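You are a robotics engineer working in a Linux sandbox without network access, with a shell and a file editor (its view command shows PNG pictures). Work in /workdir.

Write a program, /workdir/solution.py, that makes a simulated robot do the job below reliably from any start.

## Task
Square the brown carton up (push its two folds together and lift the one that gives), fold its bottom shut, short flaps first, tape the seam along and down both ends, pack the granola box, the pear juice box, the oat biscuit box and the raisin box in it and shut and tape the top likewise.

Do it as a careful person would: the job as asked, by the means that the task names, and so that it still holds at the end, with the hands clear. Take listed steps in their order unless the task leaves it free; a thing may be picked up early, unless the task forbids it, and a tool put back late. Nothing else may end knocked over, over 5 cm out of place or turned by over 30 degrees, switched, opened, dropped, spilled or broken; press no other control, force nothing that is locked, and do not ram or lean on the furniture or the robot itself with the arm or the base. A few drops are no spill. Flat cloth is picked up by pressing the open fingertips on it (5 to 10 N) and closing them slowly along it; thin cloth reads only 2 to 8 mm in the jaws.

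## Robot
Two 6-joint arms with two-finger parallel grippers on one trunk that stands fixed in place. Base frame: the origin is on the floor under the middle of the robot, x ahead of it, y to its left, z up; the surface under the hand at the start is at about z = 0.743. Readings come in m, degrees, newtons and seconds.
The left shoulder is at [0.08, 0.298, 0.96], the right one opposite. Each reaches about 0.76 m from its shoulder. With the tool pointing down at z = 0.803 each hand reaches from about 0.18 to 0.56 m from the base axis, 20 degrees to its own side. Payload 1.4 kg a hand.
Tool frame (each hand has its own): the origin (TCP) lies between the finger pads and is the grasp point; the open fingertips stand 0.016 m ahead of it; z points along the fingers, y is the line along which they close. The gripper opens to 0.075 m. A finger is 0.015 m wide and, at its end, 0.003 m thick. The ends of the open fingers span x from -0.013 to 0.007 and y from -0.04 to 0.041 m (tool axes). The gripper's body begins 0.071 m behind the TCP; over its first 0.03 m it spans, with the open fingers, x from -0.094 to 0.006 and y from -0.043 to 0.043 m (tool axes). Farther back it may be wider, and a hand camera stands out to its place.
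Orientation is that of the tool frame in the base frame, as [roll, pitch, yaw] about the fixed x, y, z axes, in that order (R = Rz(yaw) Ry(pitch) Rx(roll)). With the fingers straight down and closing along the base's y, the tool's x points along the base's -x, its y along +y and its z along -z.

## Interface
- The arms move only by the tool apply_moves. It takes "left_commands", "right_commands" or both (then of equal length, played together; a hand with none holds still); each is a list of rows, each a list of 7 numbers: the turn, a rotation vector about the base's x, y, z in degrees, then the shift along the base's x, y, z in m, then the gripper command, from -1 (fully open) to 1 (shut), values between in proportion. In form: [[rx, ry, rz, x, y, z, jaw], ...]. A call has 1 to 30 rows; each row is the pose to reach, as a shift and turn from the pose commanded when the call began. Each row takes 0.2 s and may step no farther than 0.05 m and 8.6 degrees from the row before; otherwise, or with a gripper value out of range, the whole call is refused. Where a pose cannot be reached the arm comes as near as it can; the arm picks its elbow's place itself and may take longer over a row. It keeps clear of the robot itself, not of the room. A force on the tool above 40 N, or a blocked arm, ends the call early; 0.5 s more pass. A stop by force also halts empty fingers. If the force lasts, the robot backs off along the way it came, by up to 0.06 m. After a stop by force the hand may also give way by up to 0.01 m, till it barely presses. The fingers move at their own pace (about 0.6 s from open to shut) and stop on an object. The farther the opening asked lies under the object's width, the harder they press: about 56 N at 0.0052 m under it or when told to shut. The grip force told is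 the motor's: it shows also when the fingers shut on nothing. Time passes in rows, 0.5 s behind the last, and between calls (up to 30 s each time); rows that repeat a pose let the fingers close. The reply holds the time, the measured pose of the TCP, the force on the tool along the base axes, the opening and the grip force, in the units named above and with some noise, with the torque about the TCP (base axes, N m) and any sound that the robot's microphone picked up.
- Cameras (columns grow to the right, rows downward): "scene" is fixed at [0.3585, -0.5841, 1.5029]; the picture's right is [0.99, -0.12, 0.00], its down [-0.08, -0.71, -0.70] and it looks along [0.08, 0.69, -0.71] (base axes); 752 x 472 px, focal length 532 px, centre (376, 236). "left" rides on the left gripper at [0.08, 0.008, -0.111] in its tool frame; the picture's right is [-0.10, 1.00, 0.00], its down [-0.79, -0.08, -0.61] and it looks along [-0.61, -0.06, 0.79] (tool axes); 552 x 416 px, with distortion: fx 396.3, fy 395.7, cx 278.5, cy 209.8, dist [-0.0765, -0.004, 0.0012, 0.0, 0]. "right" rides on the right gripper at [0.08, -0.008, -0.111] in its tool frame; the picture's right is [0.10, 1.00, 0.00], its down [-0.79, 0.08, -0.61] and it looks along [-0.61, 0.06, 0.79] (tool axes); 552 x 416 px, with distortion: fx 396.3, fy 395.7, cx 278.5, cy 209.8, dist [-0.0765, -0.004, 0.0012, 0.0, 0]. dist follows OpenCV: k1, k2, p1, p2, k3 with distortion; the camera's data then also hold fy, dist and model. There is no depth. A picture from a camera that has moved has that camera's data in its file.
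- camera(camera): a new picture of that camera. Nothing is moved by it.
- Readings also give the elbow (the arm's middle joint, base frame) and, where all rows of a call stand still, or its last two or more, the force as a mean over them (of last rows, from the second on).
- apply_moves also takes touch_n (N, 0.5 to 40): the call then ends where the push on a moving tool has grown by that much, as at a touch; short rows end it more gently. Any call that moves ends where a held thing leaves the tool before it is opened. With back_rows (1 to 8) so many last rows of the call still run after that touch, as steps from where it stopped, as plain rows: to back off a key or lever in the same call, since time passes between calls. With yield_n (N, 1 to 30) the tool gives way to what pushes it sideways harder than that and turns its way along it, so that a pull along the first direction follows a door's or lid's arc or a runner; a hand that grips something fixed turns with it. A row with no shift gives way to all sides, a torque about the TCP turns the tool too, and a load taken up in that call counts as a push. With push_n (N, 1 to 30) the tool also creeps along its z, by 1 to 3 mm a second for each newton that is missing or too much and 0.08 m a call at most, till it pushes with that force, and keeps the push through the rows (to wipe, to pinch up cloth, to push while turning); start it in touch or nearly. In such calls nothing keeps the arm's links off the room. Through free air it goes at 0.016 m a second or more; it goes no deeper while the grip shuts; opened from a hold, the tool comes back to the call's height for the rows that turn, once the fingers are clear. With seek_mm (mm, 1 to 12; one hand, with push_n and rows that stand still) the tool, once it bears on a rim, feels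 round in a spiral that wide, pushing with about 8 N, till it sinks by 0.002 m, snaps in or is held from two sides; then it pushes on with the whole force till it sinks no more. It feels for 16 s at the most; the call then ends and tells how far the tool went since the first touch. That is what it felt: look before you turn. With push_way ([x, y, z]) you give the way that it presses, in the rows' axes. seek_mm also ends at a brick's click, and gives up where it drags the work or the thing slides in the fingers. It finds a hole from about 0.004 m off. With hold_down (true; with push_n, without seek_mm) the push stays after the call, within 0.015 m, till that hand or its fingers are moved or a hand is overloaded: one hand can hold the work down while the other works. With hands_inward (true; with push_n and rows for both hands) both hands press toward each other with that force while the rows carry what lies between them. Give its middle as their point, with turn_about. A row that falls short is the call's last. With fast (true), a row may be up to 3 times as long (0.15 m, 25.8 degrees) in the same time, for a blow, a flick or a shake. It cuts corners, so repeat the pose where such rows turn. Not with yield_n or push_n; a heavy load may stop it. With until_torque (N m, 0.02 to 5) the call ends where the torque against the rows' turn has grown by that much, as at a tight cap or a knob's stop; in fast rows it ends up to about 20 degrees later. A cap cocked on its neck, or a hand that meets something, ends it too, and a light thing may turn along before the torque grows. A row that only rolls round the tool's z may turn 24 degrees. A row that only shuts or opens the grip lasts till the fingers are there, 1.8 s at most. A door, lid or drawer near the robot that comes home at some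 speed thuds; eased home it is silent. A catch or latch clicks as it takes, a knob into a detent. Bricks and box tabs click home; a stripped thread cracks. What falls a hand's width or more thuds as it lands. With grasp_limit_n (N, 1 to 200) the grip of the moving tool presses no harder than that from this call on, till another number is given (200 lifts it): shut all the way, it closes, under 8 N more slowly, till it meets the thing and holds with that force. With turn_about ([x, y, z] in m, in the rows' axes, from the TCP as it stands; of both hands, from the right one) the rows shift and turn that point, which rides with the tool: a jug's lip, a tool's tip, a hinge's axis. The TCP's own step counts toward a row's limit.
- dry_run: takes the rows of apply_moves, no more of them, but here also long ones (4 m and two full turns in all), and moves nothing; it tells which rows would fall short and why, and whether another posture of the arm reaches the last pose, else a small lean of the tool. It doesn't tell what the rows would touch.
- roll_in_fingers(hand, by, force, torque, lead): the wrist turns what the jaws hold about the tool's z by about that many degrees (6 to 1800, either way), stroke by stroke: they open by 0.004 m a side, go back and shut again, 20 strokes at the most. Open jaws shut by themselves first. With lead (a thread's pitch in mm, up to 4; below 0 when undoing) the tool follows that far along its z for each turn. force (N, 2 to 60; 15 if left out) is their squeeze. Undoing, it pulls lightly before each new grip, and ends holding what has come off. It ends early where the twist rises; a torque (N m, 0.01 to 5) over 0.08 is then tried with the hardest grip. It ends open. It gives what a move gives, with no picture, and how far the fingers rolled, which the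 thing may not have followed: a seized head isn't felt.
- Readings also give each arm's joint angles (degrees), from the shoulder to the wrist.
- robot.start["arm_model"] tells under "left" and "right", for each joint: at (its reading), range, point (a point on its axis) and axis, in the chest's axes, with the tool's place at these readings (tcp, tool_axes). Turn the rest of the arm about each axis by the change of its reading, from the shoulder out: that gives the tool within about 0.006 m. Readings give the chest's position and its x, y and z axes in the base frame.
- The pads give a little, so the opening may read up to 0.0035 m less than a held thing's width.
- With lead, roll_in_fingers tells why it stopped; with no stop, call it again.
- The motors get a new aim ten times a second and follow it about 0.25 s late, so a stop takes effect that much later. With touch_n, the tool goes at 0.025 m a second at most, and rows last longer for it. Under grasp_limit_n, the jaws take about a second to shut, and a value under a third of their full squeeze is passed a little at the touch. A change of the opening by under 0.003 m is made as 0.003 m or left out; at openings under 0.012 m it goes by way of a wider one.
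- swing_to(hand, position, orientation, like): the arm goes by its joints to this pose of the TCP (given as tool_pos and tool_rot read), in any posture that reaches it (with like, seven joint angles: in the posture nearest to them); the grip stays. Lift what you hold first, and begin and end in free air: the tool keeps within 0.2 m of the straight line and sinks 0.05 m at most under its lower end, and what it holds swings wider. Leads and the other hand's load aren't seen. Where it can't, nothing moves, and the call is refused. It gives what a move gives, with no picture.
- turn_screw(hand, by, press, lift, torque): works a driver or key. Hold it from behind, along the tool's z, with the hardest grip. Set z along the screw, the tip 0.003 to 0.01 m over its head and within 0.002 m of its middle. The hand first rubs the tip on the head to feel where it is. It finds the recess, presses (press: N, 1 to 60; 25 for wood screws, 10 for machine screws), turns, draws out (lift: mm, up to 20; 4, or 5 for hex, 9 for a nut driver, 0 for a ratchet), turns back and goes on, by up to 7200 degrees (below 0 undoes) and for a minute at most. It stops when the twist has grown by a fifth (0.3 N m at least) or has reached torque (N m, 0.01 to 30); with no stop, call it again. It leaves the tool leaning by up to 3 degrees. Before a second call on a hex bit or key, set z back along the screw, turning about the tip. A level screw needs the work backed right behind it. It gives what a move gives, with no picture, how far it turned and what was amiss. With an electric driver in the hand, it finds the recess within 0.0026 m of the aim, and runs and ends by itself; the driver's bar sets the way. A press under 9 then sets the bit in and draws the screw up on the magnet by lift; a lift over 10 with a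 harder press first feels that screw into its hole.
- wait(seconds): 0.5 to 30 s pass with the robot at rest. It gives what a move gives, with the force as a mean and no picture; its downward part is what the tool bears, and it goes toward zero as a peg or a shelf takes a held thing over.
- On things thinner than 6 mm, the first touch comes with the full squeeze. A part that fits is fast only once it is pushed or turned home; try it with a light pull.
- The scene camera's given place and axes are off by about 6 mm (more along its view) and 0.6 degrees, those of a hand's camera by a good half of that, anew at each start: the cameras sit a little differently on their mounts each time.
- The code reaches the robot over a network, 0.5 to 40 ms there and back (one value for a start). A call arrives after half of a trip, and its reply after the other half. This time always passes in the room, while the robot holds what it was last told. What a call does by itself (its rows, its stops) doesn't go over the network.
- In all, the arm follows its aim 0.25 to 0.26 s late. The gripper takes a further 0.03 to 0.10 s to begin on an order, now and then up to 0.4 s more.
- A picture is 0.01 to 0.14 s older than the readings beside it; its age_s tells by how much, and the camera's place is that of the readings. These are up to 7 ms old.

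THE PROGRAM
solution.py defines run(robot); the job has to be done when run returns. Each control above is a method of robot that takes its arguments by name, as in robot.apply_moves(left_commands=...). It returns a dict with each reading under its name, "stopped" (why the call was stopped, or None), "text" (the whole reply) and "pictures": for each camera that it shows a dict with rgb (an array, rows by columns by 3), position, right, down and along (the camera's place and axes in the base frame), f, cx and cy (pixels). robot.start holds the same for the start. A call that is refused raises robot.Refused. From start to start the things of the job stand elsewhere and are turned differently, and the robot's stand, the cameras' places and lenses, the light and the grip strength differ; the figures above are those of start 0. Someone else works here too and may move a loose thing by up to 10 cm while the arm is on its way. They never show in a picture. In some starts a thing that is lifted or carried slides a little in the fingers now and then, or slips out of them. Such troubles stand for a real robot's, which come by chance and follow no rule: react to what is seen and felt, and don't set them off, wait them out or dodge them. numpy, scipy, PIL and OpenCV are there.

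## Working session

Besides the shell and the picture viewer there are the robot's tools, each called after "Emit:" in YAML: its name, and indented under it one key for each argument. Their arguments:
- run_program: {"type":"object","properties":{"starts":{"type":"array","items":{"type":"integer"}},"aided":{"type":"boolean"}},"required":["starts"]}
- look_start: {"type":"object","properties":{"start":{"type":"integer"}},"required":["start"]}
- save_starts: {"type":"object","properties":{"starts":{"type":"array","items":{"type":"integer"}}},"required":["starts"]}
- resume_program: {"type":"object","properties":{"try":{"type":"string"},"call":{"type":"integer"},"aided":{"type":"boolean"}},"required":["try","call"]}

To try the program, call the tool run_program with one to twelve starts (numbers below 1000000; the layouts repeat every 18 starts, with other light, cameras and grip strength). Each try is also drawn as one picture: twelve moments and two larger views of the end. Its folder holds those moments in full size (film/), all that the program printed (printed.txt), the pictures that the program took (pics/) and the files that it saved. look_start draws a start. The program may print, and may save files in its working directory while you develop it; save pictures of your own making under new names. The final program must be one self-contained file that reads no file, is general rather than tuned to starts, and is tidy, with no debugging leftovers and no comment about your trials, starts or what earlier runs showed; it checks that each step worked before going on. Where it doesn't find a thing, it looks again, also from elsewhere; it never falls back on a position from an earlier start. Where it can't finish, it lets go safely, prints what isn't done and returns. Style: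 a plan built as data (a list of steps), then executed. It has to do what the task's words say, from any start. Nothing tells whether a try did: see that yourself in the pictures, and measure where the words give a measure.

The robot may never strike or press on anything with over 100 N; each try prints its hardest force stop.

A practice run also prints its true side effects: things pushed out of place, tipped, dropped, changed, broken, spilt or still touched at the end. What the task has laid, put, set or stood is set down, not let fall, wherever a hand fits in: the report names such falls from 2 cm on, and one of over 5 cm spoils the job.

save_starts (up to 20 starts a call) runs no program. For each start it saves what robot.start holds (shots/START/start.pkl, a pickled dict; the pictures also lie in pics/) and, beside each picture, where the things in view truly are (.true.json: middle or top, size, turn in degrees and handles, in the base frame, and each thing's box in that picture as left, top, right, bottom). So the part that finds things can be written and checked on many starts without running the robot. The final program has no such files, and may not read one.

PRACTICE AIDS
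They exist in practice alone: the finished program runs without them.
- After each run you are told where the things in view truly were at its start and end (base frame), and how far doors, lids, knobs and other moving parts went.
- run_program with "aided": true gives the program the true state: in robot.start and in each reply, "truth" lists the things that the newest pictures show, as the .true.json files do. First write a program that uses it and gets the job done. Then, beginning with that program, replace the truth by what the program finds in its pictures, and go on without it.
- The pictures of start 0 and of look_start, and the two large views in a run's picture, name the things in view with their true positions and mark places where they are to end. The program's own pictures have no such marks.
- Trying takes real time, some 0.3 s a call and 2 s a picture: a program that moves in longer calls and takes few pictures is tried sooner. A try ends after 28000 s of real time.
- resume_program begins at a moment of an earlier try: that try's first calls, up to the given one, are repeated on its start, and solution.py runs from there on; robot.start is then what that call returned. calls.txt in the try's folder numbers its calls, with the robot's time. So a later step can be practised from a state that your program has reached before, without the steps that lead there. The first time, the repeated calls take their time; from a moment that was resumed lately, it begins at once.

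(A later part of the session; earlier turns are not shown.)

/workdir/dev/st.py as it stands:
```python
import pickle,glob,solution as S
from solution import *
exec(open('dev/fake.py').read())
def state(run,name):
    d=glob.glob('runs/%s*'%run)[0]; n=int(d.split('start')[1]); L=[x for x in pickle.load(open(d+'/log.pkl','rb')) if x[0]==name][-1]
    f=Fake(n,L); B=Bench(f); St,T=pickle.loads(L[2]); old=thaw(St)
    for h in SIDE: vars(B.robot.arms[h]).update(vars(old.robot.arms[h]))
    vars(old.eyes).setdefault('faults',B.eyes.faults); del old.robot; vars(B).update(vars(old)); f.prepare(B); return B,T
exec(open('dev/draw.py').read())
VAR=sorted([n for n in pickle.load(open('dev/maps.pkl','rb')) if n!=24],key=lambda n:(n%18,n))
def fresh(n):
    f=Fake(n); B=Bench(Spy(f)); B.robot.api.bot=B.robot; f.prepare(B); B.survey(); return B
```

```bash
cd /workdir && cat src/k_tape.py src/j_handle.py
```

```text
# ---------------------------------------------------------------- taping

GUN_LEAN, GUN_ROLL = vec(10, 0, -12, 22, 34, 10, -10, -25), vec(0, 0, 0, 0, 0, 180, 180, 180)
CARRYING = Grasp(vec(np.where(GUN_ROLL, -0.065, -0.08), HANDLE[1], 0.025), Ry(180 - GUN_LEAN) @ Rz(GUN_ROLL))
TAPING = Grasp(vec(-0.06, HANDLE[1], 0.025), Ry(170) @ Rz(180))     # the only one with which the roller gets round
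HANGING = np.array([[0, 0, -1], [0, -1, 0], [-1, 0, 0]])            # the gun's axes over a seam that runs along y
TAPE_WIDTH = 0.048
TAPE_DOWN = 0.059                                                   # how far the roller goes down each end


def roller_at(carton, along, down, bearing, lean, force=0.0, gap=0.0):
    """The aim for the roller on the seam; it lies off the carton by `bearing` from straight up.

    At the left end the hand dips, which keeps its camera above the robot's body.
    """
    normal = carton.R @ vec(0, sin(bearing), cos(bearing))
    spot = carton.at(0, along * (LENGTH + CARD) / 2, (HEIGHT + CARD) / 2 - down) + (ROLLER_RADIUS + gap) * normal
    R = carton.R @ Ry(11 * (bearing > 0)) @ Rx(lean) @ HANGING @ TAPING.R
    return Aim(spot, R, -force * normal, TAPING.in_tool(ROLLER))


# The roller's way as (along, down, bearing, lean, force, gap). It eases off round the edges, where it would shoot ahead.
BEFORE_THE_END, IN_SIGHT = (-1, -0.04, -90, 28, 0, 0.04), (-0.5, 0, 0, 5, 0, 0.035)
UP_THE_END = [(-1, TAPE_DOWN, -90, 32, 5), (-1, 0.035, -90, 32, 5), (-1, 0.011, -90, 32, 4)]
ONTO_THE_TOP = [(-1, 0.003, -90, 32, 1), (-1, -0.008, -90, 32, 0)]
FIRST_HALF = [(-0.9, 0, 0, 30, 0, 0.008), (-0.9, 0, 0, 30, 3), (-0.88, 0, 0, 28, 7),
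              (-0.7, 0, 0, 16, 7), (-0.45, 0, 0, 3, 7), (-0.2, 0, 0, 0, 7)]
SECOND_HALF = [(0.15, 0, 0, 0, 7), (0.42, 0, 0, -9, 7), (0.64, 0, 0, -26, 7)]
OFF_THE_TOP = [(0.8, 0, 0, -35, 7), (0.92, 0, 0, -42, 5), (0.96, 0, 0, -47, 0),
               (1, -0.004, 90, -52, 0, 0.012), (1, 0.02, 90, -52, 0, 0.014)]
DOWN_THE_END = [(1, down, 90, -52, 5.5) for down in (0.02, 0.04, TAPE_DOWN, 0.035, 0.008)]


class Roller:
    """Runs the roller along the carton: it gives way across the surface and keeps to its line along it."""

    def __init__(self, bench):
        self.bench, self.point, self.felt, self.trim = bench, TAPING.in_tool(ROLLER), ZERO, ZERO

    def at(self, *mark, **how):
        return replace(roller_at(self.bench.carton, *mark, **how), point=self.point)

    def sight(self):
        """Find where the roller really hangs, by the orange tape on it; the left camera looks along the seam."""
        robot = self.bench.robot
        robot.move(step=0.015, turn=5, right=self.at(*IN_SIGHT))
        robot.settle('right')
        view = self.bench.glance((0.004, 1.5, 0.5, 0.1))[0][0]
        x, z = np.meshgrid(np.arange(-40, 41) * 0.002, np.arange(-25, 26) * 0.002)
        offsets = turned(self.bench.carton.R, vec(x, 0, z))
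        orange = sample(view.tones, view.project(robot.place('right') + offsets))[..., 1:].sum(axis=-1) > 0.85
        orange &= z > -IN_SIGHT[-1]
        band = (np.abs(x) < TAPE_WIDTH / 2) & (np.abs(z) < ROLLER_RADIUS)
        beside = (np.abs(x) < TAPE_WIDTH / 2 + 0.01) & (np.abs(z + 0.005) < ROLLER_RADIUS + 0.005) & ~band
        match = cv2.filter2D(np.float32(orange), -1, np.float32(band) - beside) / band.sum()
        print('      sight %.2f' % match.max(), x.ravel()[match.argmax()], z.ravel()[match.argmax()])
        offset = offsets.reshape(-1, 3)[match.argmax()]
        if match.max() < 0.5 or norm(offset) > 0.04:
            raise Failed('the tape gun sits askew in the jaws')
        self.point = self.point + offset @ robot.aim('right').R

    def go(self, *marks):
        aims = [self.at(*mark) for mark in marks]
        self.bench.robot.move(step=0.007, turn=5, right=[aim.shifted(self.felt + self.trim, aim.force) for aim in aims])

    def reaches(self, mark):
        """Go to a mark, and learn from where the roller gets to."""
        aim, normal = self.at(*mark), self.bench.carton.R @ Rx(-mark[2]) @ UP
        self.go(mark)
        miss = self.bench.robot.place('right') - aim.p - self.felt
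        across = (miss @ normal) * normal
        roller_report(self, mark, miss)
        if norm(miss - across) > 0.016 or norm(across) > 0.03:
            self.trim = ZERO
            return False
        if norm(aim.force) > 4.5:
            self.felt = np.clip(self.felt + 0.6 * across, -0.02, 0.02)
        self.trim = self.trim - 0.6 * miss
        self.trim = self.trim - (self.trim @ normal) * normal
        return norm(across) < 0.016

    def run(self, marks):
        """Where the roller catches or slips, it is brought to the mark without pressure and pressed on again."""
        for mark in marks:
            if not any(self.reaches(aim) and aim is mark for aim in (mark, mark, (*mark[:4], 0, 0.018), mark, mark)):
                raise Failed('the roller has left its line')


def seam_holds(bench, carton):
    """The room to spare for taping, and how the left hand holds the flaps down for each half of the seam."""
    robot, around = bench.imagined().robot, bench.surroundings(GUN)
    robot.arms['right'].carry(*load_of(GUN, TAPING))
    robot.arms['right'].opening = 0.0
    choices = [((0, 0.075), (-90, 55, 0), combinations((0, -15, 15, 30), (0, 10, -7), (0,)), FULL_OPENING,
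                UP_THE_END[::2] + FIRST_HALF[1::2]),
               ((0.07, 0.05), (-150, 25, -70), combinations(range(-15, 61, 15), (0, 10, 20, -7), (0, 35, 70)), 0.0,
                SECOND_HALF[::2] + OFF_THE_TOP[2:4] + DOWN_THE_END[2:3])]
    shut, holds, least = around + carton.shut().blocks(), [], 1.0
    for spot, posture, changes, opening, marks in choices:
        robot.arms['left'].opening = opening
        aims = Aim(carton.at(*spot, HEIGHT / 2 + CARD), carton.R @ slant(*(vec(*changes) + posture).T))
        way = [roller_at(carton, *mark) for mark in marks]
        spare = robot.comfort('left', [(aims, shut)] + [(aims, [], robot.arms['right'].joints(aim)[0]) for aim in way])
        best = np.argmax(np.minimum(spare, ENOUGH) - norm(vec(*changes)) / 10000)
        least = min(least, spare[best], robot.comfort('right', [(aim, around) for aim in way])[0])
        holds.append(aims[best])
    return least, holds


def room_to_tape(bench, carton):
    return seam_holds(bench, carton)[0]


def room_round_gun(bench, guns):
    """How far the gun would stay from all other things and from the table's edge at each of many poses."""
    parts = np.array([guns.place + turned(Rz(guns.yaw), part) for part in (HANDLE - 0.02 * EX, ROLL, ROLLER)])
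    others = bench.surroundings(GUN)[1:] + [bench.carton.footprint()]
    return np.minimum(distance_to(others, parts) - 0.06, bench.from_edge(parts) - 0.01).min(axis=0)


def draw_gun_near(bench):
    """Slide the gun, with fingertips on its roll, to where its handle is easier to reach."""
    gun = bench.things[GUN]
    guns, top = replace(gun, place=gun.place + 0.07 * direction(np.arange(0, 360, 15))), gun.at(ROLL + 0.027 * UP)
    ease = np.max([ease_of(bench, 'right', guns, grasp) for grasp in CARRYING], axis=0)
    goal = replace(gun, place=guns.place[np.argmax(np.minimum(ease, room_round_gun(bench, guns) + 0.03))])
    drag(bench, goal, 'right', Aim(top, slant(heading(top - ARM_BASE['right']), 50, 85)), 8)


def move_gun(bench, guns, merit):
    """Carry the gun to the best of many poses, among those that one grasp can bring it to."""
    for _ in range(3):
        if ease_of(bench, 'right', bench.things[GUN], CARRYING).max() < 0.004:
            draw_gun_near(bench)
    spare = np.array([np.minimum(now, ease_of(bench, 'right', guns, grasp) if now > 0 else np.zeros(len(merit)))
                      for now, grasp in zip(ease_of(bench, 'right', bench.things[GUN], CARRYING), CARRYING)])
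    score = np.where(spare > 0.003, merit + np.minimum(spare, 0.014) - np.abs(GUN_LEAN - 10)[:, None] / 20000, -np.inf)
    grasp, best = np.unravel_index(np.argmax(score), score.shape)
    if score.max() == -np.inf:
        raise Failed('there is no place for the tape gun')
    pick_up(bench, 'right', GUN, CARRYING[grasp])
    put_down(bench, 'right', CARRYING[grasp], Thing(GUN, guns.place[best], guns.yaw[best]))


def lay_gun_ready(bench):
    """Lay the gun where the right hand can take it for taping, out of the carton's way."""
    if ease_of(bench, 'right', bench.things[GUN], TAPING)[0] < 0.002:
        x, y, yaw = combinations(np.arange(0.15, 0.63, 0.025), np.arange(-0.7, -0.14, 0.025), range(-10, 141, 10))
        guns = Thing(GUN, vec(x, y, bench.z), yaw)
        spare = np.minimum(ease_of(bench, 'right', guns, TAPING), room_round_gun(bench, guns))
        move_gun(bench, guns, np.where(spare > 0.003, np.minimum(spare, 0.014) - 0.02 * np.hypot(x - 0.4, y + 0.52), -np.inf))


def put_gun_back(bench):
    """Lay the gun where it was found, or as near to that as the arm reaches."""
    gun, home = bench.things[GUN], bench.gun_home
    if norm(gun.place - home.place) > 0.02 or abs(wrap(gun.yaw - home.yaw)) > 12:
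        x, y, turn = combinations(np.arange(-10, 11) / 100, np.arange(-10, 11) / 100, range(-20, 21, 10))
        move_gun(bench, Thing(GUN, home.place + vec(x, y, 0), wrap(home.yaw + turn)), -2 * np.hypot(x, y) - np.abs(turn) / 500)


def tape_contrast(carton, views, marks):
    """How much more orange or shiny than the card beside them places on the seam look; -1 where no view shows them."""
    along, down, bearing = np.transpose(marks)
    normals = turned(carton.R, vec(0, sin(bearing), cos(bearing)))
    points = carton.at(vec(-0.04, -0.008, 0.008, 0.04)[:, None], along * (LENGTH + CARD) / 2, (HEIGHT + CARD) / 2 - down)
    contrast = np.full(len(marks), -1.0)
    for view in views:
        shine, red, yellow = sample(view.tones, view.project(points)).T @ vec(-0.5, 0.5, 0.5, -0.5)
        seen = view.shows(points).all(axis=0) & (np.sum(unit(view.place - points[1]) * normals, axis=-1) > 0.3)
        contrast = np.maximum(contrast, np.where(seen, red + yellow + 1.7 * np.maximum(shine, 0), -1))
    print('      contrast', *(contrast * 100).round().astype(int))
    return contrast


def check_tape(bench):
    """Look for bare places along the seam and down its left end."""
    views, _ = bench.look((0.01, 4, 0.5, 0.1), [bench.carton, bench.carton.sprung()], opening=0.0)
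    marks = [(along, 0, 0) for along in np.linspace(-0.9, 0.9, 19)] + [(1, down, 90) for down in (0.015, 0.027, 0.04)]
    contrast = tape_contrast(bench.carton, views, marks)
    if np.any(contrast[contrast > -1] < 0.07):
        raise Failed('the seam is not taped all the way')


def tape_seam(bench):
    """Run the gun up the right end, along the seam and down the left end, while the left hand holds the flaps down.

    No camera sees the right end, so there the tape has to be heard coming off the roll.
    """
    bring_carton(bench, TAPING_PLACE, room_to_tape)
    lay_gun_ready(bench)
    robot, carton = bench.robot, bench.carton
    both, edge = seam_holds(bench, carton)[1]
    pick_up(bench, 'right', GUN, TAPING)
    roller = Roller(bench)
    robot.travel(bench.obstacles(GUN), pace=0.8, right=roller.at(*BEFORE_THE_END))
    robot.travel(bench.obstacles(GUN), FULL_OPENING, left=both.shifted(0.08 * UP))
    robot.move(step=0.01, left=[both.shifted(0.025 * UP, -10 * UP), both.shifted(ZERO, -21 * UP)])
    bench.carton = carton.shut()
    roller.sight()
    robot.move(step=0.02, turn=5, right=[roller.at(*BEFORE_THE_END), roller.at(*UP_THE_END[0][:4], gap=0.03)])
    robot.settle('right')
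    robot.heard = ''
    roller.run(UP_THE_END)
    bench.tape_begun |= robot.heard.count('rip') > 1
    if not bench.tape_begun:
        raise Failed('the tape does not take')
    roller.go(*ONTO_THE_TOP)
    roller.run(FIRST_HALF)
    robot.move(left=both.shifted(0.04 * UP))
    robot.travel(bench.obstacles(GUN), 0.0, left=edge.shifted(0.035 * UP))
    robot.move(step=0.01, left=[edge.shifted(0.004 * UP), edge.shifted(ZERO, -15 * UP)])
    roller.felt = roller.felt * UP
    roller.run(SECOND_HALF)
    roller.go(*OFF_THE_TOP)
    roller.run(DOWN_THE_END)
    robot.move(step=0.012, right=roller.at(*DOWN_THE_END[-1][:4], gap=0.035))
    robot.move(left=edge.shifted(0.04 * UP))
    robot.travel(bench.obstacles(GUN), FULL_OPENING, left=bench.lookout('left', carton.centre, 45))
    put_down(bench, 'right', TAPING, bench.things[GUN])
    check_tape(bench)
    bench.tape_begun = False


# ---------------------------------------------------------------- picking things up and putting them down

@dataclass
class Grasp:
    """The tool's pose in the frame of the thing that it holds."""
    p: np.ndarray
    R: np.ndarray

    def __getitem__(self, index):
        return Grasp(self.p[index], self.R[index])

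    def on(self, place, yaw):
        return Aim(place + turned(Rz(yaw), self.p), Rz(yaw) @ self.R, point=ZERO)

    def in_tool(self, point):
        return (point - self.p) @ self.R


def jaws_for(name):
    """How wide the jaws read on a thing, how far they open for it and how hard they may press."""
    if name == GUN:
        return HANDLE_SIZE[1], 0.06, 200
    return SIZE[name][1] - 0.003, FULL_OPENING, 12


def load_of(name, grasp):
    """A held thing's weight, its centre of mass and the balls that cover it, in the tool frame."""
    if name == GUN:
        balls = [(ROLL, 0.06, 0.015), (ROLLER + vec(-0.016, 0.01, 0), 0.034, 0.04),
                 (HANDLE - 0.04 * EX, 0.025, 0.02), (HANDLE + 0.01 * EX, 0.025, 0.02)]
        weight, middle = 3.5, vec(0.02, 0, ROLL[2])
    else:
        length, width, height = SIZE[name]
        balls = [(vec(x * (length - height), y * (width - height), height) / 2, height / 2 + 0.002, 0.025)
                 for x in (-1, 0, 1) for y in (-1, 1)]
        weight, middle = 0.8, height / 2 * UP
    return weight, grasp.in_tool(middle), [(*grasp.in_tool(centre), radius, leeway) for centre, radius, leeway in balls]


def lifted(aim):
    return aim.shifted(0.055 * UP - 0.01 * aim.R[..., 2])


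def ease_of(bench, hand, thing, grasp):
    """The room to spare for taking a thing with a grasp, or for putting it down."""
    aim, obstacles = grasp.on(thing.place, thing.yaw), bench.obstacles(thing.name)
    return bench.robot.comfort(hand, [(aim, obstacles), (lifted(aim), obstacles)], jaws_for(thing.name)[1])


def hover_over(bench, hand, aim):
    """A pose near a grasp from which the hand's camera looks down on what is to be grasped."""
    rise, back, lean = combinations((0.07, 0.1, 0.13, 0.17, 0.21), np.arange(12) * 0.03, range(-30, 51, 10))
    aims = Aim(aim.p + rise[:, None] * UP + back[:, None] * unit(aim.R[:, 0] * LEVEL), aim.R @ Ry(lean), point=ZERO)
    sight = unit(aim.p - aims.p - aims.R @ CAMERA)
    poor = norm(sight - aims.R @ vec(-0.5, 0, 0.866)) + np.maximum(sight[:, 2] + 0.75, 0)
    spare = bench.robot.comfort(hand, [(aims, bench.obstacles())], FULL_OPENING)
    merit = np.minimum(spare, ENOUGH) + 10 * np.minimum(spare, 0.008)
    return aims[np.argmax(merit - 0.03 * poor - 0.05 * np.abs(rise - 0.1) - 0.02 * back)]


def look_at(bench, hand, name, aim=None):
    """Find a thing from close by; where it is not in sight, search for it."""
    place = bench.things[name].place
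    aim = aim or Aim(place + 0.03 * UP, slant(heading(place - ARM_BASE[hand]), 60))
    poses = {OTHER[hand]: bench.resting(OTHER[hand]), hand: hover_over(bench, hand, aim)}
    bench.robot.travel(bench.obstacles(), jaws_for(name)[1], **poses)
    if not bench.spot(name, [bench.view(hand), bench.view('scene')]):
        bench.search(name)
        bench.robot.travel(bench.obstacles(), jaws_for(name)[1], **poses)


def still_there(bench, thing):
    """Make sure that a thing which a hand is about to touch was last seen where the plan has it."""
    seen = bench.things[thing.name]
    if norm(seen.place - thing.place) > 0.02 or abs(seen.yaw - thing.yaw) > 10:
        raise Failed(f'the {thing.name} has been moved')
    return seen


def sits_in_jaws(bench, hand, name):
    return abs(bench.robot.opening(hand) - jaws_for(name)[0]) < 0.005


def let_go(bench, name, opening=None):
    hand, _ = bench.held.pop(name)
    bench.robot.arms[hand].carry()
    bench.robot.grip(**{hand: opening or jaws_for(name)[1]})


def pick_up(bench, hand, name, grasp):
    """Look at a thing closely, take it with a grasp and lift it off the table."""
    robot, thing = bench.robot, bench.things[name]
    _, opening, squeeze = jaws_for(name)
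    look_at(bench, hand, name, grasp.on(thing.place, thing.yaw))
    thing = still_there(bench, thing)
    aim = grasp.on(thing.place, thing.yaw)
    robot.travel(bench.obstacles(name), **{hand: lifted(aim)})
    robot.settle(hand)
    bench.spot(name, [bench.view(hand), bench.view('scene')])
    still_there(bench, thing)
    robot.move(step=0.005, touch=20, **{hand: aim})
    robot.grip(squeeze, **{hand: 0.0})
    if not sits_in_jaws(bench, hand, name):
        robot.grip(**{hand: opening})
        raise Failed(f'the {name} does not sit in the jaws')
    robot.arms[hand].carry(*load_of(name, grasp))
    bench.held[name] = hand, grasp
    robot.move(step=0.02, **{hand: lifted(aim)})


def put_down(bench, hand, grasp, goal):
    """Set the held thing down as `goal` and let it go."""
    robot, aim = bench.robot, grasp.on(goal.place, goal.yaw)
    robot.travel(bench.obstacles(goal.name), pace=0.7, **{hand: lifted(aim)})
    robot.settle(hand)
    robot.move(step=0.008, rest=2, **{hand: aim.shifted(-0.002 * UP)})
    bench.things[goal.name] = goal
    let_go(bench, goal.name)
    robot.move(**{hand: lifted(aim)})
```

```bash
cd /workdir && sed -i 's/^MAST = .*/MAST = Block(vec(-0.028, 0, 1.2), np.eye(3), vec(0.065, 0.06, 0.8))/' src/b_arm.py && cat dev/all.py | head -60 && time OFF='[[0,.5,.4,5,1,-4],[0,0,.8,4.5,1,4]]' python3 dev/all.py 11 && python3 dev/all.py 11 7
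```

```text
# python3 dev/all.py [variants] : whole plan on the Fake
import sys,os,io,contextlib,re,multiprocessing as mp
os.environ['V']='100000'; os.environ['OMP_NUM_THREADS']=os.environ['OPENBLAS_NUM_THREADS']='1'
exec(open('dev/st.py').read())
if os.environ.get("OFF"): Fake.offsets=eval(os.environ["OFF"])
def one(n):
    f=io.StringIO()
    with contextlib.redirect_stdout(f): S.run(Fake(n))
    o=f.getvalue(); open('/tmp/fake%d.txt'%n,'w').write(o); L=o.split('\n')
    bad=[l[:110] for l in L if l and not l.startswith((' ','==','{'))]
    return '%3d %s shifts %d picks %d drags %d | %s'%(n,L[-3][8:],o.count('> plan_shift'),o.count('> pick_up'),o.count('> drag'),' ; '.join(dict.fromkeys(bad)))
with mp.Pool(2) as p:
    for r in p.imap(one,list(map(int,sys.argv[1:])) or VAR): print(r,flush=True)
 11 end 896.7 cpu 125 shifts 9 picks 8 drags 2 | fold the long top flaps: there is no place on the table for this work ; GAVE UP (Failed) at longs2
 11 end 882.8 cpu 117 shifts 8 picks 8 drags 2 | fold the long top flaps: there is no place on the table for this work ; GAVE UP (Failed) at longs2
  7 end 249.0 cpu 45 shifts 3 picks 0 drags 0 | fold the long bottom flaps: there is no place on the table for this work ; GAVE UP (Failed) at longs
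real	2m8.059s
user	2m4.628s
sys	0m0.368s
```

```bash
cd /workdir && cat src/f_bench.py src/g_shift.py src/e_carton.py
```

```text
# ---------------------------------------------------------------- the bench: what is where

NOMINAL_TABLE = 0.74
CAMERAS = ('left', 'right', 'scene')
# The stops of a look round: where the left and the right arm point, and how far the wrists are bent down.
TOUR = [(50, 45, 85), (20, 15, 85), (-10, -20, 85), (-35, -55, 85), (-60, -85, 85), (15, -55, 62), (-20, -10, 62), (-42, 30, 85)]


class Bench:
    """The robot, its eyes and what they have found."""

    def __init__(self, api):
        self.robot, self.eyes = Robot(api), Eyes()
        self.things, self.table, self.carton, self.gun_home = {}, None, None, None
        self.z = NOMINAL_TABLE
        self.last_seen = None                      # the carton as the latest pictures showed it
        self.held = {}                             # for a thing in the jaws: the hand and its grasp
        self.packed = {}                           # the boxes in the carton, in the carton's axes
        self.tape_begun = False                    # whether the strip being laid already sticks to the right end

    def imagined(self, *boxes):
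        """A copy to try things out on, with no boxes on the table but those given."""
        bench = copy.copy(self)
        bench.robot = copy.copy(self.robot)
        bench.robot.arms = {hand: copy.copy(arm) for hand, arm in self.robot.arms.items()}
        bench.things = {thing.name: thing for thing in (*self.things.values(), *boxes)
                        if thing.name not in BOXES or any(thing is box for box in boxes)}
        return bench

    def loose_boxes(self):
        return sorted((self.things[name] for name in BOXES if name in self.things),
                      key=lambda box: norm(box.place - ARM_BASE['left']))

    def from_edge(self, points):
        """How far inside the table's outline points lie."""
        return np.min(self.table.size[:2] / 2 - np.abs((points - self.table.centre) @ self.table.R)[..., :2], axis=-1)

    def free_round(self, carton, on_table=True):
        """How far a carton stays from the things on the table and from toppling off it."""
        feet = carton.place + turned(Rz(carton.yaw), direction(np.arange(0, 360, 90)) * vec(0.07, carton.half_extent()[1], 0))
        return min(self.from_edge(feet).min() + 0.01 if on_table else 1.0,
                   distance_to(self.surroundings()[1:], carton.outline() + 0.02 * UP).min())

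    def surroundings(self, *without):
        """Blocks for the table and the things on it, apart from the carton."""
        top = Block(vec(0.5, 0, self.z - 0.25), np.eye(3), vec(3, 3, 0.5), touchable=True)
        return [top] + [block for name, thing in self.things.items() if name not in without for block in thing.blocks()]

    def obstacles(self, *without):
        carton = self.carton.blocks() if self.carton else []
        return self.surroundings(*without) + [replace(block, touchable=False) for block in carton]

    def view(self, camera):
        robot = self.robot
        balls = [np.c_[arm.balls(arm.q)[:2]] for hand, arm in robot.arms.items() if hand != camera]
        hand = (inverse(camera, *robot.reading(camera))[0], robot.opening(camera)) if camera in SIDE else ()
        view = View(camera, robot.picture(camera), np.vstack(balls), *hand)
        view.tones -= self.eyes.white[camera]
        self.eyes.adjust(view)
        return view

    def lookout(self, hand, target, aside=0.0):
        """A pose high above the table from which a hand's camera sees the target past its fingers."""
        azimuth = heading(target - ARM_BASE[hand]) + aside
        arm = self.robot.arms[hand]
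        aims = arm.aim_at(really(hand, vec(azimuth, -15, np.arange(72, 114, 3), 85, 0, 0), arm.offsets))
        sight = unit(target - aims.p - aims.R @ CAMERA)
        return aims[np.argmax(np.sum(sight * (aims.R @ vec(-0.48, 0, 0.88)), axis=-1))]

    def resting(self, hand):
        return self.lookout(hand, vec(0.3, 0.65 * SIDE[hand], self.z))

    def tour(self, obstacles):
        """Pictures of the whole table, each time from slightly different places."""
        robot, views, aside = self.robot, [], self.robot.random.uniform(-5, 5)
        for stop, (*azimuths, wrist) in enumerate(TOUR):
            robot.travel(obstacles, 0.0, **{hand: robot.arms[hand].aim_at(vec(azimuth + aside, -8, 103, wrist, 0, 0))
                                            for hand, azimuth in zip(SIDE, azimuths)})
            views += [self.view(camera) for camera in (SIDE if stop % 4 else CAMERAS)]
        return views

    def survey(self):
        """Look the whole table over, and learn how the cameras and the hands are off."""
        self.eyes = Eyes()
        things, self.table = self.eyes.survey(self.tour(self.obstacles()), self.z)
        missing = [name for name in (FLAT, GUN, *BOXES) if name not in things]
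        if missing:
            raise Failed(f'not found: {", ".join(missing)}')
        flat = things.pop(FLAT)
        self.things, self.z, self.gun_home = things, flat.place[2], things[GUN]
        self.carton = self.last_seen = Carton(flat.place, wrap(flat.yaw + 90))
        for hand, arm in self.robot.arms.items():
            arm.offsets = self.eyes.faults[hand][6:]
            arm.start_from(arm.command.p, arm.command.R)

    def fit_carton(self, views, guess, doubt):
        if not guess.flat:
            return guess.fitted(views, doubt, self.eyes.doubt(views))
        (flat,), fit = self.eyes.fit_things(views, [Thing(FLAT, guess.place, guess.yaw - 90)], doubt[:2])
        return replace(guess, place=flat.place, yaw=flat.yaw + 90), fit

    def glance(self, doubt, guesses=None, flaps=()):
        """Find the carton in pictures taken from where the hands are; the flaps named may stand at any angle."""
        def best(attempts, credit=1.0):
            for attempt in attempts:
                carton, fit = self.fit_carton(views, *attempt)
                results.append((credit * fit.evidence * fit.support, carton, fit))
            return max(results, key=lambda result: result[0])[1:]

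        views, results = [self.view(camera) for camera in CAMERAS], []
        guesses = (guesses or [self.carton]) + ([] if self.last_seen.tip == self.carton.tip else [self.last_seen])
        carton, fit = best((guess, doubt) for guess in guesses)
        for guess in {guess.tip: guess for guess in guesses[::-1]}.values():
            if fit.support < (0.62 if carton.flat else 0.5):
                carton, fit = best((replace(guess, place=guess.place + vec(x, y, 0), yaw=guess.yaw + turn), (0.025, 10, *doubt[2:]))
                                   for x, y, turn in itertools.product((-0.07, 0, 0.07), (-0.07, 0, 0.07), (-20, 0, 20)))
        for name in flaps:
            carton, fit = best([(carton.folded(**{name: angle}), (0.004, 1, 1, 5)) for angle in np.arange(-15.0, 91, 15)], 0.96)
        if fit.support < 0.38:
            raise Failed('the carton does not look as expected')
        self.carton = self.last_seen = replace(carton, place=carton.place * LEVEL + self.z * UP)
        for view, error in zip(views, fit.errors):
            view.correct(error)
        return views, fit

    def look(self, doubt=(0.02, 6, 2, 6), guesses=None, flaps=(), opening=FULL_OPENING):
        """Draw both hands back and find the carton."""
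        self.robot.travel(self.obstacles(), opening, **{hand: self.lookout(hand, self.carton.centre) for hand in SIDE})
        return self.glance(doubt, guesses, flaps)

    def spot(self, name, views):
        """Whether a thing is found in some pictures."""
        known = self.things[name]
        for view in views:
            view.ignore(self.carton.panels()[:0 if self.carton.flat else None])
        thing = self.eyes.locate(views, name, self.z, known)
        if thing:
            self.things[name] = Thing(name, thing.place * LEVEL + self.z * UP,
                                      known.yaw + wrap(thing.yaw - known.yaw, 360 if name == GUN else 180))
        print('   spot', thing is not None, errs_of(self, name))
        return thing is not None

    def search(self, name):
        """Look for a thing all over the table."""
        if not self.spot(name, self.tour(self.obstacles(name))):
            raise Failed(f'the {name} is not found')


# ---------------------------------------------------------------- moving the carton between two fingertips

ENOUGH = 0.02       # room to spare beyond which one posture is as good as another
HOLDABLE = 0.005    # the least room with which the fingertips hold the carton well


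def side_of(carton, bearing):
    """Where a fingertip meets the side of the carton that faces a bearing, and which way it pushes."""
    height = 0.0 if carton.flat else carton.centre[2] - carton.place[2] + 0.02 * abs(cos(carton.tip))
    half = (carton if carton.flat else replace(carton, skew=0.0)).half_extent()
    return carton.place + Rz(carton.yaw) @ (direction(bearing) * half) + height * UP, -direction(carton.yaw + bearing)


def two_tip_hold(bench, path, bearing):
    """The best way for both hands to hold the carton along a path, the left one on the side facing a bearing."""
    robot, stages, least = bench.robot, [{} for _ in path], 1.0
    swivel, dip, roll, share = combinations(range(-90, 91, 15), (25, 40, 55, 70, 85), (0, 180), (0, 0.5, 1))
    for hand, facing in (('left', bearing), ('right', bearing + 180)):
        tests = []
        for carton, stage in zip(path, stages):
            spot, inward = side_of(carton, facing)
            R = slant(path[0].yaw + facing + 180 + swivel + share * (carton.yaw - path[0].yaw), dip)
            other = robot.arms['left'].joints(stage['left'])[0] if stage else None
            tests.append((Aim(spot, R @ Rz(heading(inward @ R) + 90 + roll), inward), bench.surroundings() + carton.blocks(), other))
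        ends = [(aims.shifted(0.03 * (UP - aims.force)), *rest) for aims, *rest in (tests[0], tests[-1])]
        spare = robot.comfort(hand, tests + ends, 0.0)
        # A tip that leans into its push rises as the wrist gives, and would slip over a flat carton.
        awkward = np.abs(cos(swivel) * sin(2 * dip)) / 100 if path[0].flat else np.abs(dip - 45) / 30000
        best = np.argmax(np.minimum(spare, ENOUGH) - awkward - np.abs(swivel) / 30000)
        least = min(least, spare[best])
        for stage, (aims, *_) in zip(stages, tests):
            stage[hand] = aims[best]
    return least, stages


def miss_between(carton, goal):
    return norm((carton.place - goal.place) * LEVEL) + 0.003 * abs(carton.yaw - goal.yaw)


def plan_shift(bench, goal):
    """The path that brings the carton nearest to the goal in one hold, and the hands' aims along it."""
    start, things = bench.carton, bench.surroundings()[1:]
    spots = [replace(goal, place=goal.place + vec(x, y, 0)) for x, y in ((0, 0), (-0.06, 0), (-0.1, 0.06))]
    paths = [[start.toward(spot, shift * min(1, k * haste), turn * k ** haste) for k in np.linspace(0, 1, 5)]
             for spot in spots for shift, turn, haste in zip(*combinations((1, 0.5), (1, 0.65, 0.35, 0), (1, 2)))]
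    options = []
    for path in sorted(paths, key=lambda path: miss_between(path[-1], goal)):
        gaps = [distance_to(things, carton.outline() + 0.01 * UP).min() for carton in path]
        if (min(gaps) < min(0.008, gaps[0] - 0.003) or bench.table.distance(path[-1].place - 0.1 * UP) > -0.07
                or miss_between(path[-1], goal) > 0.9 * miss_between(start, goal)):
            continue
        for bearing in (90, 0, 180) if start.flat or start.tip != -90 else (90,):
            options.append((*two_tip_hold(bench, path, bearing), path))
            if options[-1][0] > HOLDABLE:
                return options[-1][1:]
    if not options or max(option[0] for option in options) < 0:
        raise Failed('there is no way to slide the carton')
    return max(options, key=lambda option: option[0])[1:]


def each(stage, change):
    return {hand: change(aim) for hand, aim in stage.items()}


def land_on_table(bench, stage):
    """Bring shut fingertips down on the table; gives how far above their aims they come to rest."""
    robot = bench.robot
    robot.travel(bench.obstacles(), 0.0, **each(stage, lambda aim: aim.shifted(0.07 * UP)))
    robot.move(step=0.012, rest=0, **each(stage, lambda aim: aim.shifted(0.035 * UP)))
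    robot.move(step=0.004, rest=2, **each(stage, lambda aim: aim.shifted(-0.008 * UP)))
    return {hand: (robot.place(hand) - aim.p) * UP for hand, aim in stage.items()}


def shift_carton(bench, goal):
    """Slide and turn the carton on the table, as far toward the goal as one hold allows."""
    robot, carton = bench.robot, bench.carton
    stages, path = plan_shift(bench, replace(carton, place=goal.place, yaw=goal.yaw + carton.skew / 2 * (carton.tip == 0)))
    beside = each(stages[0], lambda aim: aim.shifted(-0.028 * aim.force))
    if carton.flat:
        rise = land_on_table(bench, beside)
        stages = [{hand: aim.shifted(rise[hand], aim.force) for hand, aim in stage.items()} for stage in stages]
    else:
        robot.travel(bench.obstacles(), 0.0, **beside)
    squeeze, press = (7, 3 * UP) if carton.flat else (6 if carton.based else 3.5, ZERO)
    held = [each(stage, lambda aim: replace(aim, force=squeeze * aim.force - press)) for stage in stages]
    robot.follow([each(held[0], lambda aim: replace(aim, force=share * aim.force)) for share in np.linspace(0, 1, 8)], step=0.005)
    off, inward = {hand: robot.place(hand) - held[0][hand].p for hand in SIDE}, stages[0]['left'].force
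    shoved = sum(off.values()) / 2 @ inward * inward
    ends = {hand: held[-1][hand].p + Rz(path[-1].yaw - carton.yaw) @ (off[hand] - shoved) for hand in SIDE}
    bench.carton = path[-1]
    robot.follow(held[1:], step=0.014)
    for _ in range(3):
        lag = {hand: (ends[hand] - robot.place(hand)) * LEVEL for hand in SIDE}
        print('      lag', *[(v * 1000).round() for v in lag.values()])
        if not 0.004 < max(map(norm, lag.values())) < 0.07:
            break
        robot.move(step=0.008, **{hand: robot.aim(hand).shifted(lag[hand], robot.aim(hand).force) for hand in SIDE})
    robot.move(step=0.012, **each(stages[-1], lambda aim: aim.shifted(-0.03 * aim.force)))
    robot.move(rest=0, **each(stages[-1], lambda aim: aim.shifted(0.03 * (UP - aim.force))))
    bench.look()


# ---------------------------------------------------------------- the carton

WALLS = {'near': 180, 'far': 0, 'left': 90, 'right': -90}       # where each wall faces, in the carton's axes
LONG_FLAPS = ('near', 'far')
FOLDED_FLAT = -88.0


@dataclass
class Carton:
    """The carton's own x runs across it, y along its seam and z toward the end that is being closed."""
    place: np.ndarray             # on the table, under the middle of its body
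    yaw: float = 0.0              # 0 with the seam running from the robot's right to its left
    tip: float = -90.0            # 0 with that end up, -90 with it toward the robot, -180 with it down
    skew: float = FOLDED_FLAT     # 0 when it is square
    based: bool = False           # whether the other end is taped shut
    flaps: dict = field(default_factory=lambda: dict.fromkeys(WALLS, 0.0))     # 0 open, 90 shut

    @property
    def flat(self):
        return self.skew < -80

    @property
    def R(self):
        return Rz(self.yaw) @ Ry(self.tip)

    @property
    def centre(self):
        below = HEIGHT / 2 + (CARD / 2 if self.based and self.tip >= -90 else FLAP)
        across = WIDTH / 2 * cos(self.skew) + CARD / 2
        return self.place + UP * (below * abs(cos(self.tip)) + across * abs(sin(self.tip)))

    def at(self, x, y, z):
        return self.centre + turned(self.R, vec(x, y, z))

    def moved(self, by):
        return replace(self, place=self.place + by)

    def folded(self, **angles):
        return replace(self, flaps={**self.flaps, **angles})

    def shut(self):
        return self.folded(**dict.fromkeys(WALLS, 90.0))

    def sprung(self):
        """With the long flaps as they stand when nothing holds them down."""
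        return self.folded(**{name: min(self.flaps[name], 55.0) for name in LONG_FLAPS})

    def toward(self, goal, shift, turn):
        return replace(self, place=self.place + (goal.place - self.place) * shift,
                       yaw=self.yaw + (goal.yaw - self.yaw) * turn, tip=self.tip + (goal.tip - self.tip) * turn)

    def wall(self, name):
        """In the carton's axes: a wall's middle, its normal, half its breadth, and the way to its upper crease."""
        if name in LONG_FLAPS:
            side = cos(WALLS[name])
            return side * WIDTH / 2 * Rz(self.skew)[:, 0], side * EX, LENGTH / 2 * EY, HEIGHT / 2 * UP
        along, out, _ = Rz(self.skew).T
        return SIDE[name] * LENGTH / 2 * EY, SIDE[name] * out, WIDTH / 2 * along, (HEIGHT / 2 - CARD) * UP

    def on_flap(self, name, angle, radius, along=0.0):
        """A point on the outside of a flap that stands at an angle, and the flap's normal."""
        middle, out, half, up = self.wall(name)
        normal = out * cos(angle) + UP * sin(angle)
        local = middle + up + unit(half) * along + (UP * cos(angle) - out * sin(angle)) * radius + normal * CARD / 2
        return self.centre + self.R @ local, self.R @ normal

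    def panels(self):
        """For each wall: itself, its flap at the end being closed, and its other flap."""
        parts = []
        for name, angle in self.flaps.items():
            middle, out, half, up = self.wall(name)
            crease = half - 0.003 * unit(half)
            parts += [panel(middle - half - up, 2 * half, 2 * up),
                      panel(middle - crease + up, 2 * crease, FLAP * (UP * cos(angle) - out * sin(angle))),
                      panel(middle - crease - up, 2 * crease, -FLAP * (out if self.based else UP))]
        return self.centre + np.array(parts) @ self.R.T

    def blocks(self, solid=True):
        if self.flat:
            return [replace(Thing(FLAT, self.place, self.yaw - 90).blocks()[0], touchable=True)]
        blocks = [Block(self.centre, self.R, vec(WIDTH * cos(self.skew), LENGTH, HEIGHT), True)] if solid else []
        for a, b, c, d in self.panels():
            x, y = unit(b - a), unit(d - a)
            blocks.append(Block((a + c) / 2, np.array([x, y, np.cross(x, y)]).T, vec(norm(b - a), norm(d - a), CARD), True))
        return blocks

    def half_extent(self):
        """Half the size of its footprint, across and along the seam."""
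        across = HEIGHT / 2 + FLAP if self.tip == -90 else WIDTH / 2
        return vec(across, LENGTH / 2 + WIDTH / 2 * abs(sin(self.skew)), 0)

    def footprint(self):
        return Block(self.place, Rz(self.yaw), 2 * self.half_extent() + UP)

    def outline(self):
        x, y = combinations(np.linspace(-1, 1, 7), np.linspace(-1, 1, 11))
        return self.place + turned(Rz(self.yaw), vec(x, y, 0) * self.half_extent())

    def fitted(self, views, doubt, view_doubt):
        """The carton moved and folded to where its edges are seen; doubt is for place, yaw, skew and flaps."""
        def changed(x):
            return replace(self, place=self.place + x[:3], yaw=self.yaw + x[3], skew=self.skew + x[4],
                           flaps={name: angle + by for (name, angle), by in zip(self.flaps.items(), x[5:])})

        place, yaw, skew, flaps = doubt
        fit = fit_model(views, lambda x: changed(x).panels(), np.zeros(9), [place, place, 0.002, yaw, skew] + [flaps] * 4,
                        view_doubt, lambda tones: looks_like('card', tones))
        return changed(fit.values), fit
```

```bash
cd /workdir && cat dev/st.py && sed -n 1,200p dev/harness.py | head -220
```

```text
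import pickle,glob,solution as S
from solution import *
exec(open('dev/fake.py').read())
def state(run,name):
    d=glob.glob('runs/%s*'%run)[0]; n=int(d.split('start')[1]); L=[x for x in pickle.load(open(d+'/log.pkl','rb')) if x[0]==name][-1]
    f=Fake(n,L); B=Bench(f); St,T=pickle.loads(L[2]); old=thaw(St)
    for h in SIDE: vars(B.robot.arms[h]).update(vars(old.robot.arms[h]))
    vars(old.eyes).setdefault('faults',B.eyes.faults); del old.robot; vars(B).update(vars(old)); f.prepare(B); return B,T
exec(open('dev/draw.py').read())
VAR=sorted([n for n in pickle.load(open('dev/maps.pkl','rb')) if n!=24],key=lambda n:(n%18,n))
def fresh(n):
    f=Fake(n); B=Bench(Spy(f)); B.robot.api.bot=B.robot; f.prepare(B); B.survey(); return B

# ---- experiment harness
import os as _os, pickle as _pk, io as _io, contextlib as _cl, traceback as _tb, time as _time, zlib as _zl
np.set_printoptions(precision=3, suppress=True, linewidth=170)
def freeze(x):
    if isinstance(x,dict): return {k:freeze(v) for k,v in x.items() if k not in ('api','pictures') and not callable(v)}
    if isinstance(x,(list,tuple)): return type(x)(freeze(v) for v in x)
    if type(x).__name__ in ('Bench','Robot','Arm','Aim','Eyes','Thing','Carton','Block','View','Fit','Grasp'): return {'__c':type(x).__name__,**freeze({k:v for k,v in vars(x).items() if k not in ('tones','free')})}
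    return x
def thaw(x):
    if isinstance(x,(list,tuple)): return type(x)(thaw(v) for v in x)
    if not isinstance(x,dict): return x
    d={k:thaw(v) for k,v in x.items() if k!='__c'}
    if '__c' not in x: return d
    o=object.__new__(globals()[x['__c']]); vars(o).update(d); return o
class Spy:
    """logs calls, keeps truth"""
    def __init__(s,api):
        s.api=api; s.Refused=api.Refused; s.start=api.start; s.T={}; s.fresh={}; s.now={}; s.log=[]; s.bot=None; s.verbose=False; s.pics=[]; s.looks=[]; s.fake=type(api).__name__=='Fake'
        if 'left_tool_pos' not in s.start: s.start=api.wait(seconds=0.5)
        s.note(s.start); s.t=s.start['time_s']
    def note(s,r):
        s.fresh={x['name']:x for x in r.get('truth') or []}; s.T.update(s.fresh)
    def camera(s,**k):
        r=s.api.camera(**k); s.note(r); s.now.update(s.fresh); s.pics.append([k['camera'],s.t,dict(s.fresh)]); return r
    def __getattr__(s,n):
        def f(**k):
            r=getattr(s.api,n)(**k); s.t=r.get('time_s',s.t); s.now={}
            ex=[l for l in r['text'].split('\n') if not l.startswith(('left_','right_','chest','time_s','left joints','right joints','stops so far'))]
            if ex and 'heard: rip' not in ex[0]: print('   !! %.1f'%s.t,n,ex)
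            if n=='apply_moves' and s.verbose and not s.fake:
                for h in SIDE:
                    if h+'_commands' in k:
                        a=s.bot.arms[h]; s.bot.reply=r; p=s.bot.place(h)
                        print('  t=%.1f'%s.t,h[0],p,'err',((p-a.aim.p)*1000).round(),'F',np.round(r[h+'_wrist_force']),'op',r[h+'_opening'])
            return r
        return f
def mark(B,name):
    a=B.robot.api; a.log.append((name,a.t,_pk.dumps((freeze(B),a.T)))); print('== mark',name,a.t,'cpu %.0f'%(_time.process_time()-_T0))
def truth_of(T,c):
    """true centre (xy), yaw, skew near the believed carton c"""
    g=lambda n:T.get('brown carton'+n); P=lambda n:vec(*g(n)['centre']); o={}
    for a,b in (('',' back wall'),(' left wall',' right wall')):
        if g(a) and g(b): o['p']=(P(a)+P(b))/2
    for n in (' left wall',' right wall'):
        if g(n) and 'now' in g(n): o['wall']=g(n)['now']
    if g(' back wall') and 'wall' not in o: o['wall']=180-g(' back wall')['now']
    for n in (' front top flap',' back top flap',' front bottom flap',' back bottom flap'):
        if g(n) and 'axis' in g(n): o['yaw']=c.yaw+wrap(heading(vec(*g(n)['axis']))-90-c.yaw,180)
    if 'p' not in o and 'yaw' in o:
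        for n in (' left wall',' right wall'):
            if g(n): d=direction(o['yaw']+90); o['p']=P(n)-d*np.sign((P(n)-c.centre)@d)*0.12
    return o
def flaps_of(T): return ' '.join('%s=%g'%(''.join(w[0] for w in n.split()[2:4]),round(t['now'])) for n,t in sorted(T.items()) if 'now' in t and abs(t['now'])>1.5 and 'flap' in n)
def report(B,fit=None):
    a=B.robot.api; c=B.carton; o=truth_of(a.now,c)
    print('   %s#%d t=%.0f'%('see' if fit else 'peek',len(a.pics),a.t),*((c.place[:2],'yaw %.0f skew %.0f'%(c.yaw,c.skew),' '.join('%s%.0f'%(k[0],v) for k,v in c.flaps.items()),'sup %.2f/%d'%(fit.support,fit.evidence)) if fit else ()),
          '| err',((c.centre-o['p'])*1000).round() if 'p' in o else '?','%.0f'%(c.yaw-o['yaw']) if 'yaw' in o else '?','wall',o.get('wall'),flaps_of(a.now))
def peek(B,*cams):
    if B.robot.api.fake: return
    for c in cams or ('scene',): B.view(c)
    report(B)
_view=Bench.view
def _v(B,camera):
    v=_view(B,camera); a=B.robot.api; a.pics[-1].append(dict(op=B.robot.opening(camera) if camera in SIDE else 0,balls=v.balls,white=B.eyes.white[camera].copy(),error=v.error_from(B.eyes.faults[camera]),faults=B.eyes.faults[camera],read=v.read,carton=freeze(B.carton),things=freeze(B.things))); return v
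Bench.view=_v
_glance=Bench.glance
def _g(B,*a,**k):
    api=B.robot.api
    if api.fake: return [],Fit(0,np.zeros((3,6)),1,100)
    api.looks.append((len(api.pics),freeze((B.carton,a,k)))); fit=None
    try: views,fit=_glance(B,*a,**k)
    finally: report(B,fit)
    return views,fit
Bench.glance=_g
def errs_of(B,only=None):
    T=B.robot.api.T; o=[]
    for n,t in B.things.items():
        if only and n!=only: continue
        x=T.get({GUN:'red tape gun'}.get(n,n))
        if x: o.append('%s %.0f,%.0f,%.0f'%(n[:4],*(t.place-vec(*x['centre']))[:2]*1000,wrap(t.yaw-x['yaw'],180 if 'box' in n else 360)))
    return ' | '.join(o)+''.join(' | z %.0f'%((B.z-x['foot_top_z'][0])*1000) for n,x in T.items() if 'pear' in n)
def run(api):
    global _T0; _T0=_time.process_time()
    spy=Spy(api); B=Bench(spy); f=_io.StringIO(); done=None
    if 'STATE' in globals():
        done,blob=STATE; S,T=_pk.loads(_zl.decompress(blob)); spy.T={**T,**spy.T}; old=thaw(S)
        for h in SIDE: vars(B.robot.arms[h]).update(vars(old.robot.arms[h]))
        vars(old).setdefault('last_seen',old.carton); del old.robot; vars(old).pop('stations',0); vars(B).update(vars(old))
    spy.bot=B.robot; globals()['_B']=B
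    if spy.fake: api.prepare(B)
    with _cl.redirect_stdout(f):
        try: main(B,done)
        except Exception: print(''.join([l[:170]+'\n' for l in _tb.format_exc().splitlines() if l.strip(' ~^')][-7:]))
        mark(B,'end')
    if spy.fake: print(f.getvalue()[-int(_os.environ.get('V',1500)):] if 'V' in _os.environ or 'Error' in f.getvalue() or 'Failed' in f.getvalue() else 'kinematics ok, cpu %.0f'%(_time.process_time()-_T0)); return
    open('out.txt','w').write(f.getvalue()); _pk.dump(spy.log,open('log.pkl','wb')); _pk.dump((spy.pics,spy.looks),open('pics.pkl','wb'))
NAMES='survey square stand shorts longs tape flip pack1 pack2 pack3 pack4 shorts2 longs2 tape2 home clear'.split()
def main(B,done):
    for n,step in list(zip(NAMES,PLAN))[NAMES.index(done)+1 if done in NAMES else 0:]:
        if not carry_out(B,*step): print('GAVE UP (Failed) at',n); break
        mark(B,n)
        if n=='survey': print(errs_of(B),*[a.offsets.round(1) for a in B.robot.arms.values()]); report(B)
        if n==globals().get('UNTIL'): break

def roller_report(r,m,miss):
    B=r.bench; a=B.robot.api
    if a.fake: return
    if m[2]%90==0: B.view('left'); B.view('scene')
    R=B.carton.R; o=truth_of(a.now,B.carton); mm=lambda v:(v@R*1000).round().astype(int); g=a.now.get('red tape gun'); p,Rr=forward('right',B.robot.posture('right'))
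    print('   roll',m,'miss',mm(miss),'felt',mm(r.felt),'trim',mm(r.trim),'moved',mm(o['p']-B.carton.centre) if 'p' in o else '','%.0f'%(o.get('yaw',np.nan)-B.carton.yaw),
          'gun',mm(vec(*g['centre'])-p-Rr@TAPING.in_tool(vec(0,0,.029))) if g else '',' '.join(x for x in flaps_of(a.now).split() if x[-3:]!='=90'),B.robot.heard[getattr(r,'n',0):].replace('heard:','')); r.n=len(B.robot.heard)
def felt(r,h):
    a=r.arms[h]; q=inverse(h,*r.reading(h))[0]; lag=inverse(h,a.command.p,a.command.R)[0]-q
    J=np.array([lean_for(h,q,e,a.aim.point) for e in np.eye(3)]).T
    return np.linalg.lstsq(J/friction(q)[:,None],lag/friction(q),rcond=None)[0]
def tips(B,*x):
    c=B.carton; o=truth_of(B.robot.api.now,c); p0=o.get('p',c.centre); r=B.robot
    if not r.api.fake: print('      ',np.round(x,1),' | '.join('%s at %s miss %s F %s'%(h[0],(((r.place(h)-p0)@c.R-UP*HEIGHT/2)*1000).round(),((r.place(h)-r.aim(h).p)@c.R*1000).round(),(felt(r,h)@c.R).round(1)) for h in SIDE))

def folds_report(what):
    B=_B; r=B.robot; c=B.carton
    if r.api.fake: return
    B.view('scene'); B.view('left'); T=r.api.now; R=Rz(c.yaw); f=T.get('brown carton'); o=truth_of(T,c)
    print('    ',what,'#%d'%len(r.api.pics),' | '.join('%s %s F %s'%(h[0],((r.place(h)-c.place)@R*1000).round(),(felt(r,h)@R).round()) for h in SIDE),'span %.0f'%(1000*norm(r.place('left')-r.place('right'))),
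          'true',((o['p']-c.place)@R*1000).round() if 'p' in o else '?','%.0f'%(o.get('yaw',np.nan)-c.yaw),o.get('wall'))
def packed_report(B):
    T=B.robot.api.now
    print('     packed:',*['%s %s yaw %.0f tilt %s |'%(n[:4],((vec(*T[n]['centre'])-B.carton.centre)@B.carton.R*1000).round(),wrap(T[n]['yaw']-B.carton.yaw-90,180),T[n].get('tilt')) for n in B.packed if n in T])

def traced(name,say,after=False):
    f=globals()[name]
    def g(*a,**k):
        if not after: print('  >',name,say(*a))
        r=f(*a,**k)
        if after: print('  >',name,say(r,*a))
        return r
    globals()[name]=g
_at=lambda t:'(%.2f %.2f %.0f)'%(*t.place[:2],t.yaw)
_gr=lambda g:'off %.3f dip %.0f'%(g.p[0],np.degrees(np.arcsin(-g.R[2,2])))
traced('choose_station',lambda r,B,u,f,s:'%s -> %s spare %.3f %s'%(_at(B.carton),_at(r[0]),f(B.imagined(),r[0]),s or ''),True)
traced('plan_shift',lambda r,B,g:'%s -> %s'%(_at(B.carton),_at(r[1][-1])),True)
traced('drag',lambda B,b,h,a,*r:'%s %s -> %s %s z %s nx %.2f'%(b.name,_at(B.things[b.name]),_at(b),h,a.R[:,2].round(2),a.R[2,0]))
traced('pick_up',lambda B,h,n,g:'%s %s %s'%(n,_at(B.things[n]),_gr(g)))
traced('pinch_flap',lambda B,h,b,p:'%s at %s z %s x %s'%(h,((p.p-B.carton.centre)@B.carton.R*1000).round(),(p.R[:,2]@B.carton.R).round(2),(p.R[:,0]@B.carton.R).round(2)))
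traced('put_down',lambda B,h,g,t:_at(t))
_recover=recover
def recover(B):
    a=B.robot.api; k=sum(n.startswith('fail') for n,*_ in a.log)+1
    mark(B,'fail%d'%k); _recover(B); mark(B,'rec%d'%k)
```

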